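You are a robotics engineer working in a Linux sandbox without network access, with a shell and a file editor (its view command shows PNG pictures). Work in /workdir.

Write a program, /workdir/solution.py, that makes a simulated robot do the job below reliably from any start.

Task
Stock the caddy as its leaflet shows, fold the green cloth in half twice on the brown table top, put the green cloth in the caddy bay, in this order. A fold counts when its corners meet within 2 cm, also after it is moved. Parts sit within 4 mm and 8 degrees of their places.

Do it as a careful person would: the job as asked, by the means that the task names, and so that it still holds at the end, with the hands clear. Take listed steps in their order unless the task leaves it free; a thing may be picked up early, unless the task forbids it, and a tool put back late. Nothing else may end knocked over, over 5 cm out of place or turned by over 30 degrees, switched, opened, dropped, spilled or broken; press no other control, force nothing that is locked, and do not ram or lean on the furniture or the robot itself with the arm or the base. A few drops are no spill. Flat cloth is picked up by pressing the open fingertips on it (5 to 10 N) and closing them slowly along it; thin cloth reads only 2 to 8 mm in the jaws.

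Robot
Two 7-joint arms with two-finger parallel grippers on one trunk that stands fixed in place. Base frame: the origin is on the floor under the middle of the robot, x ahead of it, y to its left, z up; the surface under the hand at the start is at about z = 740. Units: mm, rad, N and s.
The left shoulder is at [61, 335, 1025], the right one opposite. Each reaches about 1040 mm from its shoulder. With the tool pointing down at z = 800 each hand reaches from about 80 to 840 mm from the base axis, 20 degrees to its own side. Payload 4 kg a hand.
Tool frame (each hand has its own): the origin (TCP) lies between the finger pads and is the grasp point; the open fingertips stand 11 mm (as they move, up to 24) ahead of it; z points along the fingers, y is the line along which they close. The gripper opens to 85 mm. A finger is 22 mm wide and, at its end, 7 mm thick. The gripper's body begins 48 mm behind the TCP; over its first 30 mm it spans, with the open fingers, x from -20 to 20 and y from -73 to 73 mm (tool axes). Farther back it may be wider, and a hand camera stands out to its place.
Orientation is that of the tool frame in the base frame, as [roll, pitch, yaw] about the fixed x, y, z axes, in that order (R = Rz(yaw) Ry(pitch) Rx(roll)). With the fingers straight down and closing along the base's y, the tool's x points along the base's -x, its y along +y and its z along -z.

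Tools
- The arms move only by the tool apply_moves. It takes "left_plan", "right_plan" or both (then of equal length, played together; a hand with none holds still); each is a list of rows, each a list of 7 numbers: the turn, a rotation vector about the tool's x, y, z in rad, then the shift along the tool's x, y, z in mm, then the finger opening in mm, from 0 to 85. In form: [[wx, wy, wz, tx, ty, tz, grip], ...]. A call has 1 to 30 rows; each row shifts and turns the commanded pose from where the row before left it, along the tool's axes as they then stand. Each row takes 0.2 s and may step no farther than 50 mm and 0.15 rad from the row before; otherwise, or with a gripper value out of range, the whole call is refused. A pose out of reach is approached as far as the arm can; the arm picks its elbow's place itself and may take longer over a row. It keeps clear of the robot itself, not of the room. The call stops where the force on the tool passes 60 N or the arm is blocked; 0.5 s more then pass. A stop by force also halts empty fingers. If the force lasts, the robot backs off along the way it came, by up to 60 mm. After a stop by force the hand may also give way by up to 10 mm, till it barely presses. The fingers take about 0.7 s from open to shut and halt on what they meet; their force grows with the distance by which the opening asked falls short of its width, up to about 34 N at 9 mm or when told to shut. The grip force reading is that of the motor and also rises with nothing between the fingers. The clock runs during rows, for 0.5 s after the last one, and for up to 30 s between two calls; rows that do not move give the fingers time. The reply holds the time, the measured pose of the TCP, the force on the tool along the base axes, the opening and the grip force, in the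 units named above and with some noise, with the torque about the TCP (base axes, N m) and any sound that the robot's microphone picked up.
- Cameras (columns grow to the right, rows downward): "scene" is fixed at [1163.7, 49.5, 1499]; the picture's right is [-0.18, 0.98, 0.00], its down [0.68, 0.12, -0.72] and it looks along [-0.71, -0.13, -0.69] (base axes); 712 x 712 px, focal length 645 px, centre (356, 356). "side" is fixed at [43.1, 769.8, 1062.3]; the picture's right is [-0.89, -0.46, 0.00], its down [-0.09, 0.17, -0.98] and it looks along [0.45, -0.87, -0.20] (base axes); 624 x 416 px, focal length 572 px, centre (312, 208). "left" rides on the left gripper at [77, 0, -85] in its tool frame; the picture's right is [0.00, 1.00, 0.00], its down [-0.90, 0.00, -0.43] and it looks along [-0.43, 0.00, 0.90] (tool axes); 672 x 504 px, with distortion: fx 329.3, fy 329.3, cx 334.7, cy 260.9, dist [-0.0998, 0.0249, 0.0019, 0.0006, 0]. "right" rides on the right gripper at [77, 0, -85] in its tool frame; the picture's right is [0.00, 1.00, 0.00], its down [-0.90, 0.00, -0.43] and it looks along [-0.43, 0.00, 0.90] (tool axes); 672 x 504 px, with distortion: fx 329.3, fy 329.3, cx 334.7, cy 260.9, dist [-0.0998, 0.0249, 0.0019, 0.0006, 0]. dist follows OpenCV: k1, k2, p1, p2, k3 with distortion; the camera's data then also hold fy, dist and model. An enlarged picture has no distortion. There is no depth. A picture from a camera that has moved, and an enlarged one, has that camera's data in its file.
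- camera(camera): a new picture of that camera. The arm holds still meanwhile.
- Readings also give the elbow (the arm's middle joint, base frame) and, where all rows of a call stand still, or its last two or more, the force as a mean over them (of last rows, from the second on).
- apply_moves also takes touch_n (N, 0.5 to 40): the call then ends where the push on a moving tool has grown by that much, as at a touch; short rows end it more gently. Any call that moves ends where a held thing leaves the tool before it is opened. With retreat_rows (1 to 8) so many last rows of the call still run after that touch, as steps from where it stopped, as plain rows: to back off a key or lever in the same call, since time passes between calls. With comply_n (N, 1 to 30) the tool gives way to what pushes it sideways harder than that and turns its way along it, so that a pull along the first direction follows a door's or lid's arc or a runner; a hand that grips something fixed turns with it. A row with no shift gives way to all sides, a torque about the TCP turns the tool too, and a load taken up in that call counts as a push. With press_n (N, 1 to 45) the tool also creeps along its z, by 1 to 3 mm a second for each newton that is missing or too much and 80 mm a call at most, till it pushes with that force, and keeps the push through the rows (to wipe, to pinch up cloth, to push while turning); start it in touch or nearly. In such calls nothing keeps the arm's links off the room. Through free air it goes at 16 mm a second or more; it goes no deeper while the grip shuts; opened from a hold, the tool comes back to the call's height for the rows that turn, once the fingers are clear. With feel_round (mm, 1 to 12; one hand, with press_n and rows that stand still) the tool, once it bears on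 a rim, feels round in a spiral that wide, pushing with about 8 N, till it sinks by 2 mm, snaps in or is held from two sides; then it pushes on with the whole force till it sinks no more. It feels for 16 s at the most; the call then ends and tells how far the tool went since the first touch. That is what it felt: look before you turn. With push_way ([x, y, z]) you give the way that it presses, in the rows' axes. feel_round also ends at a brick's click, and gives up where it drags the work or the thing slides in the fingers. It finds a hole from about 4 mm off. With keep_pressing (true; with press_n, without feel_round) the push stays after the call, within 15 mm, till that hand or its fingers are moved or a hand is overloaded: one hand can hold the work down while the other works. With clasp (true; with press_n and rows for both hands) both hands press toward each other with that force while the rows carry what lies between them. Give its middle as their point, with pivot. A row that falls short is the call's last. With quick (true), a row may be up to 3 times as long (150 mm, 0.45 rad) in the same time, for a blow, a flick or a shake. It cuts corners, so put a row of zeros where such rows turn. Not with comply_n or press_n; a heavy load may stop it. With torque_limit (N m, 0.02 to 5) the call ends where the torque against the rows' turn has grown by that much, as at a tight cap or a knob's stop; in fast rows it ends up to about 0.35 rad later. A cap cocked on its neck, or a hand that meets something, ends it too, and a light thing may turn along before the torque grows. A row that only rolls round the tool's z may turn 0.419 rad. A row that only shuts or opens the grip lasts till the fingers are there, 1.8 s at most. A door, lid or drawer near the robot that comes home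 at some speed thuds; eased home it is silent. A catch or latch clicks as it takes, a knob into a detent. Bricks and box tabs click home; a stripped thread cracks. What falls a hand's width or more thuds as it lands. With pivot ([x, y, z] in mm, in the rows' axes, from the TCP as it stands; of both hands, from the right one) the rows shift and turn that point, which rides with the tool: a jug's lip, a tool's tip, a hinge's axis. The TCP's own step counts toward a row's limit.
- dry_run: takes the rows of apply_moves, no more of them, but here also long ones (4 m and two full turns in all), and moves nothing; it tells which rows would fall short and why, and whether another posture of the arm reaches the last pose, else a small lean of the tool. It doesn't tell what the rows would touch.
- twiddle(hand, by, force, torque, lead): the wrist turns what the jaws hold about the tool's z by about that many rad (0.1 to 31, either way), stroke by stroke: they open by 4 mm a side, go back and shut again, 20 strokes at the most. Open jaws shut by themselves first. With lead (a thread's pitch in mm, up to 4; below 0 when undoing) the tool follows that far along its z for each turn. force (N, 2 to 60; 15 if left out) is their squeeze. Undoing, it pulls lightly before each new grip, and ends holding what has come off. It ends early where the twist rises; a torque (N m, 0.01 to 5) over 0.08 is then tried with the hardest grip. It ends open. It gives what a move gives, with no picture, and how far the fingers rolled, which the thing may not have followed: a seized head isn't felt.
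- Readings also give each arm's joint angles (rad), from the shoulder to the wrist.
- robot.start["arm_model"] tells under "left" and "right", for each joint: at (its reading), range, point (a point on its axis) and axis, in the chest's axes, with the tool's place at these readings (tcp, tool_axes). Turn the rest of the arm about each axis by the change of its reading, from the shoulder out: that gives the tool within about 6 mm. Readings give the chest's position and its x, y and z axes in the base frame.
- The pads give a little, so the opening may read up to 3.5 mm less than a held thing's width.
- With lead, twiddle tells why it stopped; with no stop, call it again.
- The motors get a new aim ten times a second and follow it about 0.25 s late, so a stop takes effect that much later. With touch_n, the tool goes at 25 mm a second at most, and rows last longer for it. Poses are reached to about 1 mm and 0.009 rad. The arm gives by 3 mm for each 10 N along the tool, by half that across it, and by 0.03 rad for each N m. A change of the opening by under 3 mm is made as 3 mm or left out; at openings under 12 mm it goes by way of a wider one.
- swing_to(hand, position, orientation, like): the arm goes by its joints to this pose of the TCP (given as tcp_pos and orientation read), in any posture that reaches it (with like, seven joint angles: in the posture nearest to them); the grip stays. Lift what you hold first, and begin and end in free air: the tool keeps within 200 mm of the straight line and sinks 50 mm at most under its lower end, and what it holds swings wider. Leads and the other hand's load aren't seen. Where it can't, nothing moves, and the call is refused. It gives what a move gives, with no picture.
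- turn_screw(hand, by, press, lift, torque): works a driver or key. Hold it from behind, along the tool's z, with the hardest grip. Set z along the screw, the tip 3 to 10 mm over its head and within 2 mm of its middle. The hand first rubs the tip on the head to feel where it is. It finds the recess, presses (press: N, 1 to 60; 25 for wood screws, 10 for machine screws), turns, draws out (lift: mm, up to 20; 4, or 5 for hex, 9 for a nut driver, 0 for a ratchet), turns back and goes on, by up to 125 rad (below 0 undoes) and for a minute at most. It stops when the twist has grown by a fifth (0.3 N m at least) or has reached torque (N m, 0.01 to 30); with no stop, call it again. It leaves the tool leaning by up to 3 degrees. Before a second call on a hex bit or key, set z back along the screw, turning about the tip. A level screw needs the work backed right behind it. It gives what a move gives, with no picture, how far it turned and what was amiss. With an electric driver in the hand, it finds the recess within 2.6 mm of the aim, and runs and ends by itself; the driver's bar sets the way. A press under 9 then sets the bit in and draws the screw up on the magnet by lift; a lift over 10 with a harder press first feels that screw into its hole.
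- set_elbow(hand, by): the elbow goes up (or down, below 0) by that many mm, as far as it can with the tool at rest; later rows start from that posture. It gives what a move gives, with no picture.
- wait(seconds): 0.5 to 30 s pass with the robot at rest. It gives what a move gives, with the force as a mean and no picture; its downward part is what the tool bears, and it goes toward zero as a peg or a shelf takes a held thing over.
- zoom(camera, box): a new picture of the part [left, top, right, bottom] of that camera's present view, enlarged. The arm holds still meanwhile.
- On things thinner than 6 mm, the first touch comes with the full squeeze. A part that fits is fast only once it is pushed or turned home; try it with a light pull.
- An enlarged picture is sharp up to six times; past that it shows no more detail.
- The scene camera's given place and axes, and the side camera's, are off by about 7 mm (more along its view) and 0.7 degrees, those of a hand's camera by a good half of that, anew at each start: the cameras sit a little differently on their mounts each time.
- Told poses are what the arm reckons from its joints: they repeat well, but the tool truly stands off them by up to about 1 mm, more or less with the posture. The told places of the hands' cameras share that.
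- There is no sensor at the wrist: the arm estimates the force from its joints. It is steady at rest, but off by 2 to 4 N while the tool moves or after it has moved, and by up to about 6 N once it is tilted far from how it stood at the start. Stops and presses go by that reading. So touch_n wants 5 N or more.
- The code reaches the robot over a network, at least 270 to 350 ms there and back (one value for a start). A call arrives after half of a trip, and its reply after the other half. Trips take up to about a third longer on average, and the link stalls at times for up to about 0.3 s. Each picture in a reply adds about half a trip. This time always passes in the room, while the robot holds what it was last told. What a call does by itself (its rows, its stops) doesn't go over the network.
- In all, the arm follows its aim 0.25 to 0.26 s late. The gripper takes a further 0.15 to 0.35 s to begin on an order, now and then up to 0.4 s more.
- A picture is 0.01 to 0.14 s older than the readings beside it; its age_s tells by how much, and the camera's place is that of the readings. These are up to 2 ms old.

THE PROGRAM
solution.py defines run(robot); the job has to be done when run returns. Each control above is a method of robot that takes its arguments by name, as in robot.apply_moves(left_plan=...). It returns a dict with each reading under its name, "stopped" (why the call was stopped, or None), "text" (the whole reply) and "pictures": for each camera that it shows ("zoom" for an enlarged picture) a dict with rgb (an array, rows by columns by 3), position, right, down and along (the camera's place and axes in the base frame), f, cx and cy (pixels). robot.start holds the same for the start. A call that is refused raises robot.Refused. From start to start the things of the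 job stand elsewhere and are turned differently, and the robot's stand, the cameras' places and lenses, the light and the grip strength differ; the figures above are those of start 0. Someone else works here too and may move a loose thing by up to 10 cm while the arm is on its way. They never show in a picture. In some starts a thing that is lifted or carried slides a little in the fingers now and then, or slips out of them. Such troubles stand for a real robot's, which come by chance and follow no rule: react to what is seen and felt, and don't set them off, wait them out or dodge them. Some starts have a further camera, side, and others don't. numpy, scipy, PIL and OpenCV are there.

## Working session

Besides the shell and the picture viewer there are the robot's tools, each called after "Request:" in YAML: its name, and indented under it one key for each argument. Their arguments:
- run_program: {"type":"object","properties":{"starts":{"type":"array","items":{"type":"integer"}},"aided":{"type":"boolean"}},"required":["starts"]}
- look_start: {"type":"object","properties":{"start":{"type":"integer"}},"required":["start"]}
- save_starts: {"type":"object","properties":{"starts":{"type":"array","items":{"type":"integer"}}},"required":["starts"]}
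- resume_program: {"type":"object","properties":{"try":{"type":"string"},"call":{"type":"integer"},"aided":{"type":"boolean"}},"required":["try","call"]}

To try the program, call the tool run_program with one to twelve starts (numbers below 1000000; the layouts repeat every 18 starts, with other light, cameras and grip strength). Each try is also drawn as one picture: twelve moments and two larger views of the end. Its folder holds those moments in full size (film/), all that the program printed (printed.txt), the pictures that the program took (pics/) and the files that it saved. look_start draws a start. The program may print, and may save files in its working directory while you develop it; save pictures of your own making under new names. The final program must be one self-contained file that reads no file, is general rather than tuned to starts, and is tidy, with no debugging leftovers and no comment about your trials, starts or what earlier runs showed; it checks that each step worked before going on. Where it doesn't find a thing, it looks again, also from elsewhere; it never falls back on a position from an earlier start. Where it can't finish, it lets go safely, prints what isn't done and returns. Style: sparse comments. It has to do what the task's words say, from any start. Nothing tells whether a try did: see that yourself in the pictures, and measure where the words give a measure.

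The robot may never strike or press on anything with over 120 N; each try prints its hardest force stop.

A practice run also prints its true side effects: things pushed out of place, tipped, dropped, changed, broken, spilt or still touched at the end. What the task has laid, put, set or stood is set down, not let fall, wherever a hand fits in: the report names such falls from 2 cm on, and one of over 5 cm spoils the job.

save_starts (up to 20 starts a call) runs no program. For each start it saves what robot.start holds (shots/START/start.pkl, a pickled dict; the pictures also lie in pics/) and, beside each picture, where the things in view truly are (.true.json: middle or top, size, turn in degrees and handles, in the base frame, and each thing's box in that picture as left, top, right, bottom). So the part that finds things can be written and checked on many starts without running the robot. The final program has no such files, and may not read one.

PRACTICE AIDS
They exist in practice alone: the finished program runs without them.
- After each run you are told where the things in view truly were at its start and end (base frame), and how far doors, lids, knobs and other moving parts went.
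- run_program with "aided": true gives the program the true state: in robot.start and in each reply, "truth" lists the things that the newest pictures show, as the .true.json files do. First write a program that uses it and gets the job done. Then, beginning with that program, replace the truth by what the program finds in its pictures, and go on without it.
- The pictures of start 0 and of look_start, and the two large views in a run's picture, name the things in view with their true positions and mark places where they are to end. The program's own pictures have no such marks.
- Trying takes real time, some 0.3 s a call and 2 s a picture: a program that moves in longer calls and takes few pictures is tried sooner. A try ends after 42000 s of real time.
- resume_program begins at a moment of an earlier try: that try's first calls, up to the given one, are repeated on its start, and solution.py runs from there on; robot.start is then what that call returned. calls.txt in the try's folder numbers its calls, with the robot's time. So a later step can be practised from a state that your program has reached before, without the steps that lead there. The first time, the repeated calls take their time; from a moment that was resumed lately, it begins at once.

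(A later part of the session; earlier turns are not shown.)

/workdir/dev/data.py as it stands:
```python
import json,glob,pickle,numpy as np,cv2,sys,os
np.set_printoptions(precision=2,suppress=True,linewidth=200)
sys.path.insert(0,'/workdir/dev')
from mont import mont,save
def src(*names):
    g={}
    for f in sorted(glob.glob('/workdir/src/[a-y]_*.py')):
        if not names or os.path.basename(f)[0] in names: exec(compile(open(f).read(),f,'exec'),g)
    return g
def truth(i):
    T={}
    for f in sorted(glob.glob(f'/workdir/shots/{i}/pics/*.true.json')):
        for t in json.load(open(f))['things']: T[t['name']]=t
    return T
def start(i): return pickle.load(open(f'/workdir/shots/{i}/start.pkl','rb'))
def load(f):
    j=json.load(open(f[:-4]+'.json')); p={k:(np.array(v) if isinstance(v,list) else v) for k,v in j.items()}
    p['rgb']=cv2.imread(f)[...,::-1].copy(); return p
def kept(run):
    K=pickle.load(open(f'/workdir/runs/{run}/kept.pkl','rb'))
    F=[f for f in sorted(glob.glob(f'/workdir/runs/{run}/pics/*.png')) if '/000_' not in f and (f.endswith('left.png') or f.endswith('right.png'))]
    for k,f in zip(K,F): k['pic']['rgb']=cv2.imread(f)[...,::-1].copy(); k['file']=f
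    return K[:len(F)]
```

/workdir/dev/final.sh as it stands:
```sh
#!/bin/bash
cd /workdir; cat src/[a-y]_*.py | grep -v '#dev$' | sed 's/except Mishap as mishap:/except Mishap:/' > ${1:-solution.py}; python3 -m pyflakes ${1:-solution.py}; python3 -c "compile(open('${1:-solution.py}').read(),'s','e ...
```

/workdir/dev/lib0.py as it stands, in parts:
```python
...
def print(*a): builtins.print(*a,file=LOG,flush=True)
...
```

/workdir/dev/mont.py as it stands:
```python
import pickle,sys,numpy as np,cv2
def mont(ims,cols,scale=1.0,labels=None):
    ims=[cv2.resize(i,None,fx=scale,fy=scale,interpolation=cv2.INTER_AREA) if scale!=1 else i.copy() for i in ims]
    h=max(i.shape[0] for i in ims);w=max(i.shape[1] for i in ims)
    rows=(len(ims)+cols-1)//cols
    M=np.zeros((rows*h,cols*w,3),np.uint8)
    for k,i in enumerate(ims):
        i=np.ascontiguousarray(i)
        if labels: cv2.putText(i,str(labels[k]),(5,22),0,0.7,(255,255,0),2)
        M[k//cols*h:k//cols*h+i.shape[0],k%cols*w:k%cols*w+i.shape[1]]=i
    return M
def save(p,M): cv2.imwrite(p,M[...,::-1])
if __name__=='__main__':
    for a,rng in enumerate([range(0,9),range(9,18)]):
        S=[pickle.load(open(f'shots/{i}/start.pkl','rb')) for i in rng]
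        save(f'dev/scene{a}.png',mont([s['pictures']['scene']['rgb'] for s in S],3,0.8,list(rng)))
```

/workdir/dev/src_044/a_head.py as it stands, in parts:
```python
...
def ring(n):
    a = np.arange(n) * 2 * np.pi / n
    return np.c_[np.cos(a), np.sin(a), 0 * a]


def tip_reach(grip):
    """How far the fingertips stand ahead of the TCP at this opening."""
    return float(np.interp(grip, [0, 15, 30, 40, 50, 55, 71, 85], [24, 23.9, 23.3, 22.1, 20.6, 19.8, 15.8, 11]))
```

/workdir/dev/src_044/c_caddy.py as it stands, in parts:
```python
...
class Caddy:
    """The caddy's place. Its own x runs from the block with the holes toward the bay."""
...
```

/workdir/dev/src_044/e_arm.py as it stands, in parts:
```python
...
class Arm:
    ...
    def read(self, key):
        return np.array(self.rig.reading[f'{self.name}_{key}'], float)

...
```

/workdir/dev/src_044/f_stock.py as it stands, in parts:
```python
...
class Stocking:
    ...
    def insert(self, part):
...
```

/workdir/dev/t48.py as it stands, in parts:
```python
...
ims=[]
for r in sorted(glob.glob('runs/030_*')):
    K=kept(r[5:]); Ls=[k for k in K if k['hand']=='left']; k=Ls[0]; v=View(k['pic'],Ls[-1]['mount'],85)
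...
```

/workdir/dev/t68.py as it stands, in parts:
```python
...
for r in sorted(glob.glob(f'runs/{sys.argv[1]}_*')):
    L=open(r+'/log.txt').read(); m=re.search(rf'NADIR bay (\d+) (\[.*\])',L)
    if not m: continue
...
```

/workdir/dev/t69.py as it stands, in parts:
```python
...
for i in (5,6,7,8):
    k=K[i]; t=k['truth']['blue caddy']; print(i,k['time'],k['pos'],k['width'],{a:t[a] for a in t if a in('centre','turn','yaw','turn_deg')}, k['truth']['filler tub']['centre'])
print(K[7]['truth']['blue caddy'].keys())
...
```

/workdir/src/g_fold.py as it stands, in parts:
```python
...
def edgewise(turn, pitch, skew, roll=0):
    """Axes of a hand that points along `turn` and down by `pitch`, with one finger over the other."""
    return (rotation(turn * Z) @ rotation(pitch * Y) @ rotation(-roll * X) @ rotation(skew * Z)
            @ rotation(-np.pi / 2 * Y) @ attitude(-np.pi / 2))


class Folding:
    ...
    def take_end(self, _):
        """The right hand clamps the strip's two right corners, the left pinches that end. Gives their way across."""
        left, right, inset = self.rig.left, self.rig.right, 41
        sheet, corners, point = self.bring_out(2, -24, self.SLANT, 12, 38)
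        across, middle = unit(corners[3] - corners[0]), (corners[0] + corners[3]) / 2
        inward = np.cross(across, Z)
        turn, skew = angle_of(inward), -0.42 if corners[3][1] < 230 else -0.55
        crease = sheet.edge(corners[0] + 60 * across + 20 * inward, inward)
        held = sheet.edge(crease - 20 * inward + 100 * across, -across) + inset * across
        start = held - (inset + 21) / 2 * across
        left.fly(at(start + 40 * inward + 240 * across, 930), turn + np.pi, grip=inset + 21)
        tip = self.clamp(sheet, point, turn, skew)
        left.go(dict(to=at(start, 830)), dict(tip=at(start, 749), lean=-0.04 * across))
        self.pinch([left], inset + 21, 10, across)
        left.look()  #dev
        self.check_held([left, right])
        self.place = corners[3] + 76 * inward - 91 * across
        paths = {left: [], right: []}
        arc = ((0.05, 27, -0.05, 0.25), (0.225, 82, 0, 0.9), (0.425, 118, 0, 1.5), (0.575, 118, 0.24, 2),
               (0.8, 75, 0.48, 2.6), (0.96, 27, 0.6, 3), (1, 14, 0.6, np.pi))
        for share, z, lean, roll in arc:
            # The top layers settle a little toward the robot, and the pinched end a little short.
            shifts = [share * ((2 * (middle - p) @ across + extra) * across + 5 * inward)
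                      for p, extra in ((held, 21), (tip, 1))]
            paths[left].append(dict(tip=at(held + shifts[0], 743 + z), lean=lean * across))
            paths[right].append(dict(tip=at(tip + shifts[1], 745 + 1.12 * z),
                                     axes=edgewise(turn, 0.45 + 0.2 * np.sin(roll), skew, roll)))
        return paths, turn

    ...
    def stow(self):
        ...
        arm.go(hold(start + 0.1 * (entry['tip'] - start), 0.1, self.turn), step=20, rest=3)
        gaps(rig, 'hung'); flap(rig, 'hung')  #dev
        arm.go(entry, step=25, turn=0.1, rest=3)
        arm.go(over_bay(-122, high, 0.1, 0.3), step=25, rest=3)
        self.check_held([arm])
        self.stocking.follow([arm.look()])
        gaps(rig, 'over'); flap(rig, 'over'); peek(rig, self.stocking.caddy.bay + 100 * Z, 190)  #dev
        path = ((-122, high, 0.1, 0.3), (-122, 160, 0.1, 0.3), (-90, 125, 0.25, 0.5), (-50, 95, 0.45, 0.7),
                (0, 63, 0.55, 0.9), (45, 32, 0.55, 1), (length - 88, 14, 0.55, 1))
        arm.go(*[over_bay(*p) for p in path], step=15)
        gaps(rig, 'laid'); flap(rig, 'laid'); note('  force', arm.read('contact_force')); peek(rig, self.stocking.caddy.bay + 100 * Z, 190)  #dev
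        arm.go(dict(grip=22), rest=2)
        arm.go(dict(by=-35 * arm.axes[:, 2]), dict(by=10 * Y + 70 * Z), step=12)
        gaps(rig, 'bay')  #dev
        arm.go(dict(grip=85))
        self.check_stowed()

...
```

View /workdir/dev/a.png

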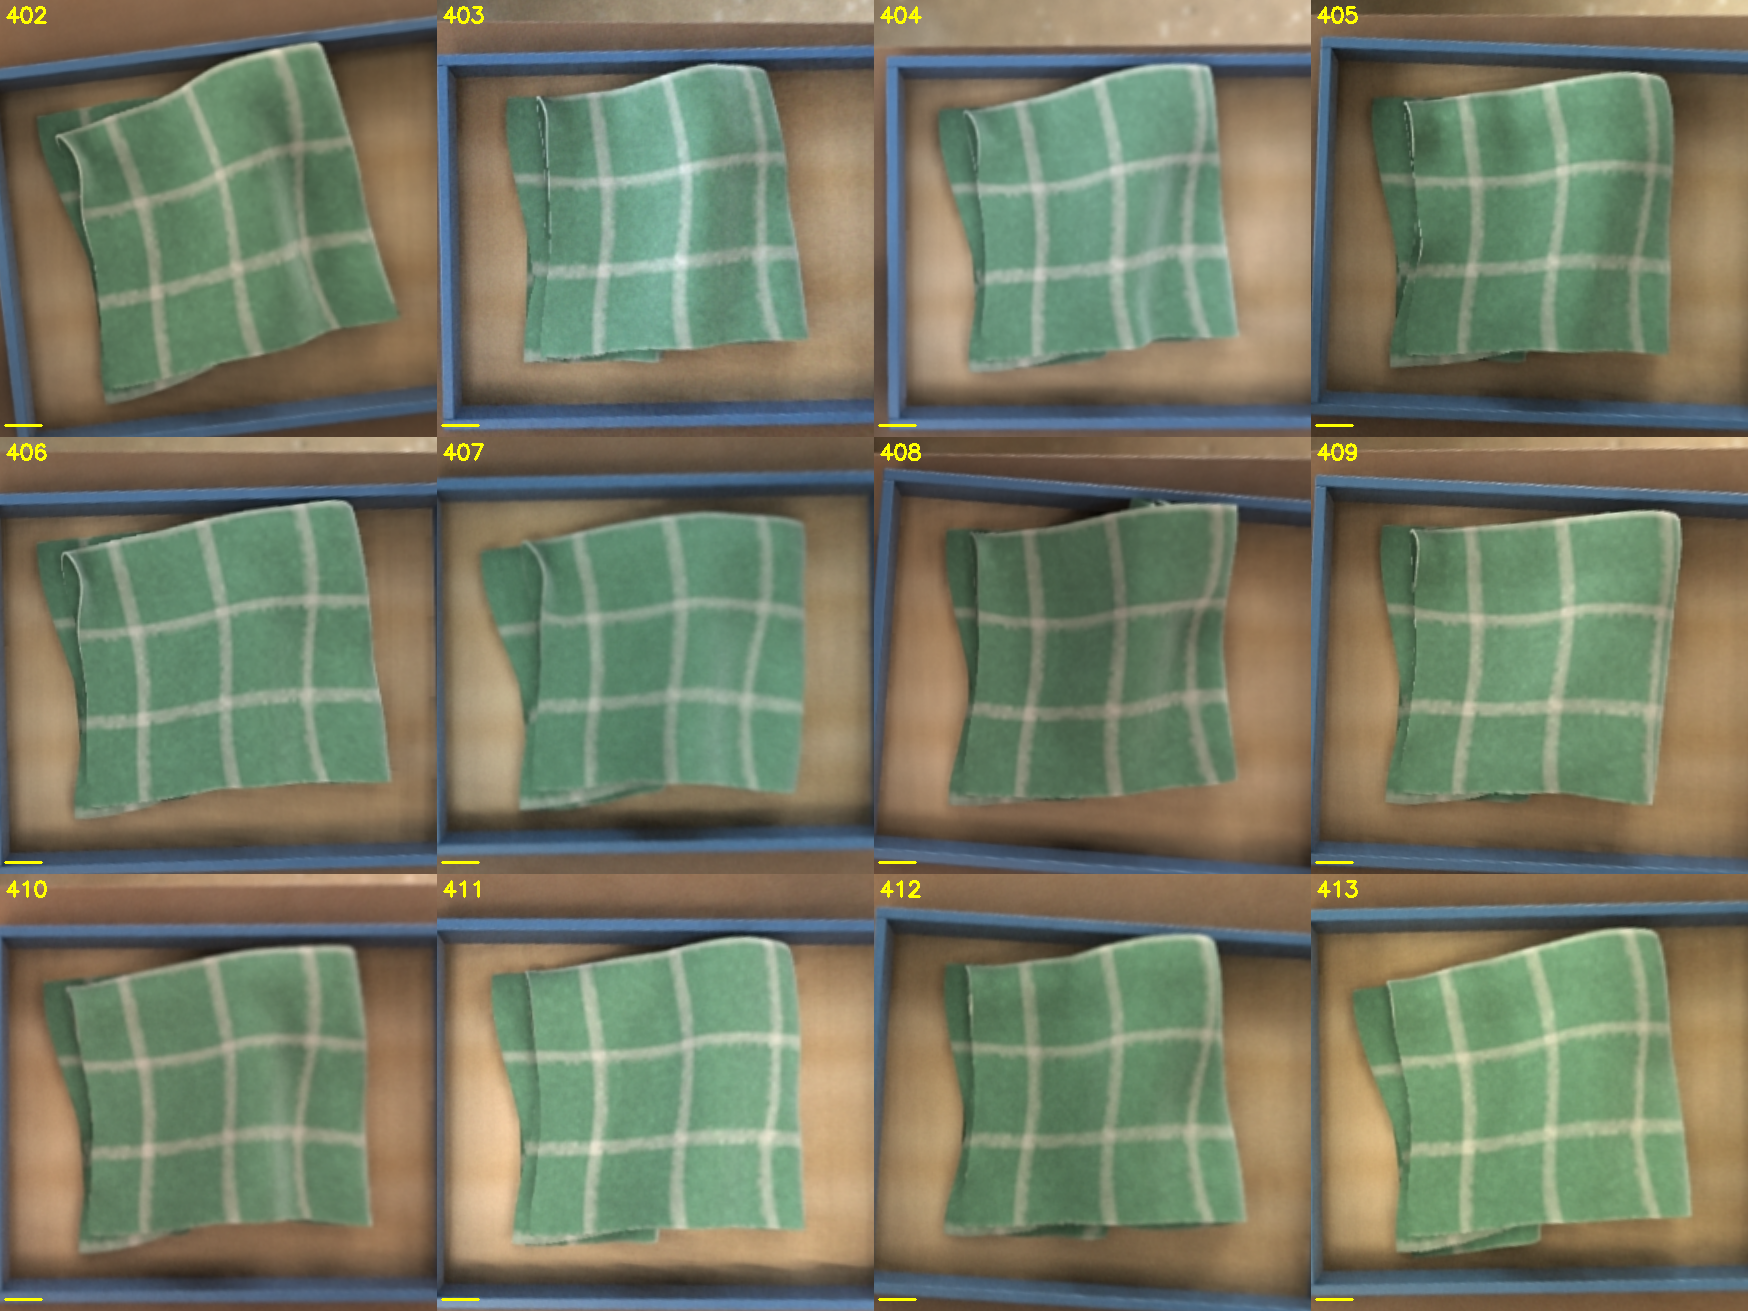

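View /workdir/runs/044_start402/film.png

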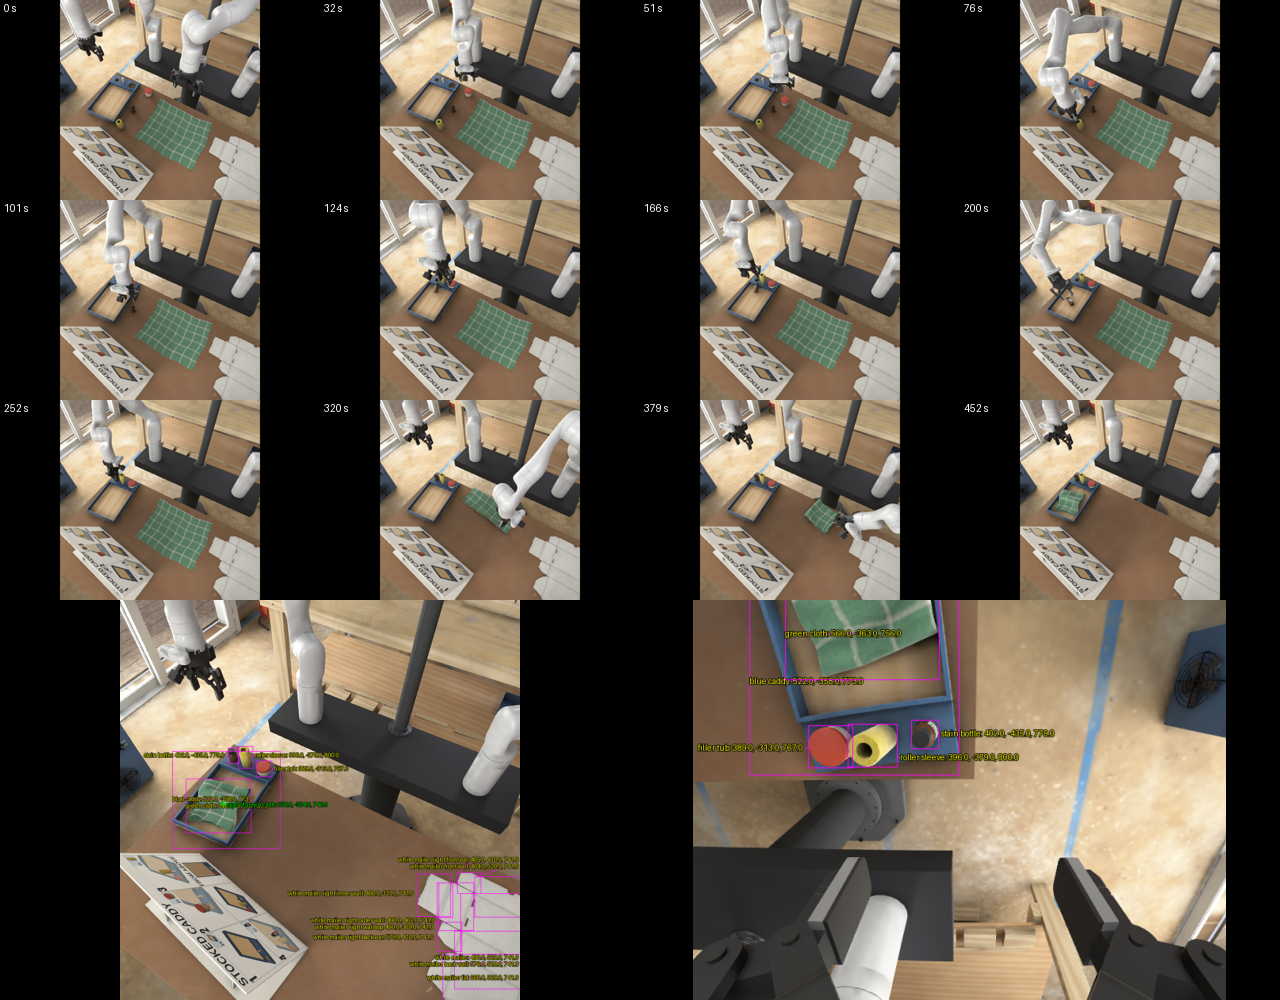

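```bash
cd /workdir; sed -n 1,22p src/c_caddy.py; cat > dev/t70.py <<'E'
import sys; sys.path.insert(0,'dev')
from data import *
g=src(); g['note']=lambda *a:None; globals().update(g)
def dense(grip):
    tip,half=tip_reach(grip),grip/2
    prof=np.array([(11,half+8,tip),(11,half+11,tip-18),(12,half+16,tip-35),(16,half+27,tip-48),(20,63+grip/8,-52),(20,63+grip/8,-80)])
    prof=np.vstack([np.linspace(a,b,20) for a,b in zip(prof,prof[1:])])
    pts=[(x*w,y*s,z) for x in(-1,0,1) for y in(-1,1) for w,s,z in prof]
    pts+=[(*p[:2],z) for p in 45*ring(24) for z in(-80,-120)]+[(x,y,-72) for x in(45,65,95) for y in(-46,-23,0,23,46)]
    return np.array(pts)
for skew in (0,0.2,0.4,0.6):
  for left in (39,45,50):
    out=[]
    for grip in (0,22):
        A=edgewise(-np.pi/2-0.08,np.pi/2-0.55,skew); tip=np.array([41,left,Caddy.FLOOR+14])
        P=tip-A[:,2]*24+dense(grip)@A.T
        dy=np.maximum(Caddy.BAY[2]-P[:,1],P[:,1]-Caddy.HALF[1]).clip(0); dz=(P[:,2]-Caddy.RIM).clip(0)
        out.append(np.hypot(dy,dz).min())
    print(skew,left,np.round(out,1))
E
python3 dev/t70.py
```

```text
# ---------------------------------------------------------------- the caddy

class Caddy:
    """The caddy's place. Its own x runs from the block with the holes toward the bay."""
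    HALF = (162.5, 100.0)
    BAY = (-86.8, 157.0, 94.4)
    FLOOR, BLOCK, RIM, PEG_TOP = 746.0, 762.0, 770.0, 807.0
    HOLES = ((-127.6, 60.1, 24.4), (-127.6, -62.0, 15.5))
    PEG = (-127.3, -6.0)

    def __init__(self, x, y, turn):
        self.pose = np.array([x, y, turn], float)
        self.centre = np.array([x, y, 0.0])
        self.axes = rotation([0, 0, turn])

    def point(self, x, y, z):
        return self.centre + self.axes @ [x, y, z]

    def own(self, points):
        return (np.asarray(points) - self.centre) @ self.axes

    @property
0 39 [17.4  9.8]
0 45 [16.   7.9]
0 50 [14.5  5.9]
0.2 39 [13.9  7.1]
0.2 45 [13.2  5.5]
0.2 50 [11.9  4.1]
0.4 39 [8.7 2.9]
0.4 45 [8.5 1.7]
0.4 50 [7.9 0.7]
0.6 39 [1.5 0. ]
0.6 45 [1.7 0. ]
0.6 50 [1.8 0. ]
```

```bash
cd /workdir; cat > dev/t71.py <<'E'
import sys,re; sys.path.insert(0,'dev')
from data import *
for r in sorted(glob.glob('runs/038_*')+glob.glob('runs/043_*')+glob.glob('runs/030_*')):
    K=pickle.load(open(r+'/kept.pkl','rb')); L=open(r+'/log.txt').read()
    if 'inbay' not in L: continue
    j=max(i for i,k in enumerate(K) if k['hand']=='right' and k['width']<8)
    c=lambda k:np.array(k['truth']['blue caddy']['centre'][:2])
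    A=K[j]['axes']; skew=np.arcsin(abs(A[2,0]))
    print(r[5:],int(r[-3:])%18,'skew %.2f'%skew,'before stow',c(K[j])-c(K[0]),'in stow',c(K[-1])-c(K[j]),re.search(r'force (\[.*\])',L[L.rindex('\nlaid'):])[1])
E
python3 dev/t71.py | sort -k4,4n
```

```text
030_start234 0 skew 0.00 before stow [-3.  3.] in stow [0. 0.] [ 1.6 -0.5  1.6]
030_start236 2 skew 0.00 before stow [0. 0.] in stow [0. 0.] [-0.1 -0.8  3. ]
030_start238 4 skew 0.00 before stow [0. 0.] in stow [0. 0.] [ 0.  -0.9  0.9]
030_start246 12 skew 0.00 before stow [0. 0.] in stow [0. 0.] [-0.2  0.8  1.4]
030_start251 17 skew 0.00 before stow [1. 2.] in stow [0. 0.] [-2.7 -1.6  0.4]
038_start330 6 skew 0.00 before stow [0. 0.] in stow [0. 0.] [-3.9  2.5  4.4]
038_start332 8 skew 0.00 before stow [-1.  0.] in stow [0. 0.] [3.1 1.1 2.4]
038_start334 10 skew 0.00 before stow [ 0. -1.] in stow [0. 0.] [-2.1  1.   1.3]
038_start335 11 skew 0.00 before stow [0. 0.] in stow [0. 0.] [-1.7  0.1  0.8]
038_start341 17 skew 0.00 before stow [0. 0.] in stow [0. 0.] [0.3 2.  3.5]
043_start382 4 skew 0.00 before stow [0. 0.] in stow [0. 0.] [2.9 1.6 0.7]
043_start395 17 skew 0.00 before stow [0. 0.] in stow [0. 0.] [1.  3.7 2.9]
030_start250 16 skew 0.01 before stow [-1. -1.] in stow [0. 0.] [1.1 0.7 1.1]
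043_start378 0 skew 0.01 before stow [ 0. -1.] in stow [0. 0.] [ 1.2 -0.1  4.9]
043_start390 12 skew 0.04 before stow [0. 0.] in stow [0. 0.] [1.3 2.2 2.3]
030_start247 13 skew 0.05 before stow [0. 0.] in stow [0. 0.] [ 3.7 -0.8  1.9]
038_start336 12 skew 0.06 before stow [0. 0.] in stow [0. 0.] [1.2 1.3 2.5]
043_start380 2 skew 0.06 before stow [18. 17.] in stow [0. 0.] [1.4 3.6 3.4]
038_start340 16 skew 0.07 before stow [0. 0.] in stow [0. 0.] [3.8 0.3 3.9]
043_start394 16 skew 0.07 before stow [ 0. -1.] in stow [0. 0.] [-1.   2.3  2.7]
043_start391 13 skew 0.08 before stow [0. 0.] in stow [0. 0.] [ 0.4 -0.2  2. ]
038_start333 9 skew 0.11 before stow [0. 0.] in stow [0. 0.] [ 2.  -0.5  3.3]
030_start249 15 skew 0.14 before stow [0. 0.] in stow [0. 0.] [-0.4 -0.2  5.2]
030_start237 3 skew 0.15 before stow [0. 0.] in stow [0. 0.] [-2.6  3.7  2.4]
038_start339 15 skew 0.16 before stow [0. 0.] in stow [0. 0.] [ 1.3 -0.4  3.2]
043_start381 3 skew 0.19 before stow [0. 0.] in stow [0. 0.] [1.9 0.8 2.3]
030_start248 14 skew 0.25 before stow [0. 0.] in stow [0. 0.] [-1.6  1.   2.5]
030_start239 5 skew 0.26 before stow [0. 0.] in stow [0. 0.] [ 0.9  1.8 -1. ]
030_start235 1 skew 0.27 before stow [1. 0.] in stow [0. 0.] [-1.4  1.2  1.3]
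038_start331 7 skew 0.27 before stow [0. 0.] in stow [0. 0.] [-2.9  1.9  6.3]
043_start392 14 skew 0.28 before stow [0. 0.] in stow [0. 0.] [0.3 0.1 3.5]
038_start338 14 skew 0.30 before stow [0. 0.] in stow [0. 0.] [-2.7  1.   2. ]
043_start383 5 skew 0.30 before stow [0. 0.] in stow [0. 0.] [1.8 1.1 2.7]
043_start379 1 skew 0.32 before stow [0. 0.] in stow [0. 0.] [1.  2.7 3.5]
```

```bash
cd /workdir; python3 - <<'E'
f='src/g_fold.py'; s=open(f).read()
def rep(a,b):
    global s
    assert s.count(a)==1,a
    s=s.replace(a,b)
rep("((held, 21), (tip, 1))","((held, 19), (tip, -2))")
rep("(45, 32, 0.55, 1), (length - 88, 14, 0.55, 1))","(50, 32, 0.55, 1), (length - 84, 14, 0.55, 1))")
open(f,'w').write(s)
E
dev/final.sh 2>/dev/null; python3 dev/lint.py solution.py; awk 'length>120' solution.py; diff dev/final_044.py solution.py; cp solution.py dev/final_045.py; rm -rf dev/src_045; cp -r src dev/src_045; md5sum solution.py
```

```text
1520 solution.py
unused def run
1429c1429
<                       for p, extra in ((held, 21), (tip, 1))]
---
>                       for p, extra in ((held, 19), (tip, -2))]
1487c1487
<                 (0, 63, 0.55, 0.9), (45, 32, 0.55, 1), (length - 88, 14, 0.55, 1))
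---
>                 (0, 63, 0.55, 0.9), (50, 32, 0.55, 1), (length - 84, 14, 0.55, 1))
7e3aaf78cb3f7c84d15bdaaa29579a7d  solution.py
```

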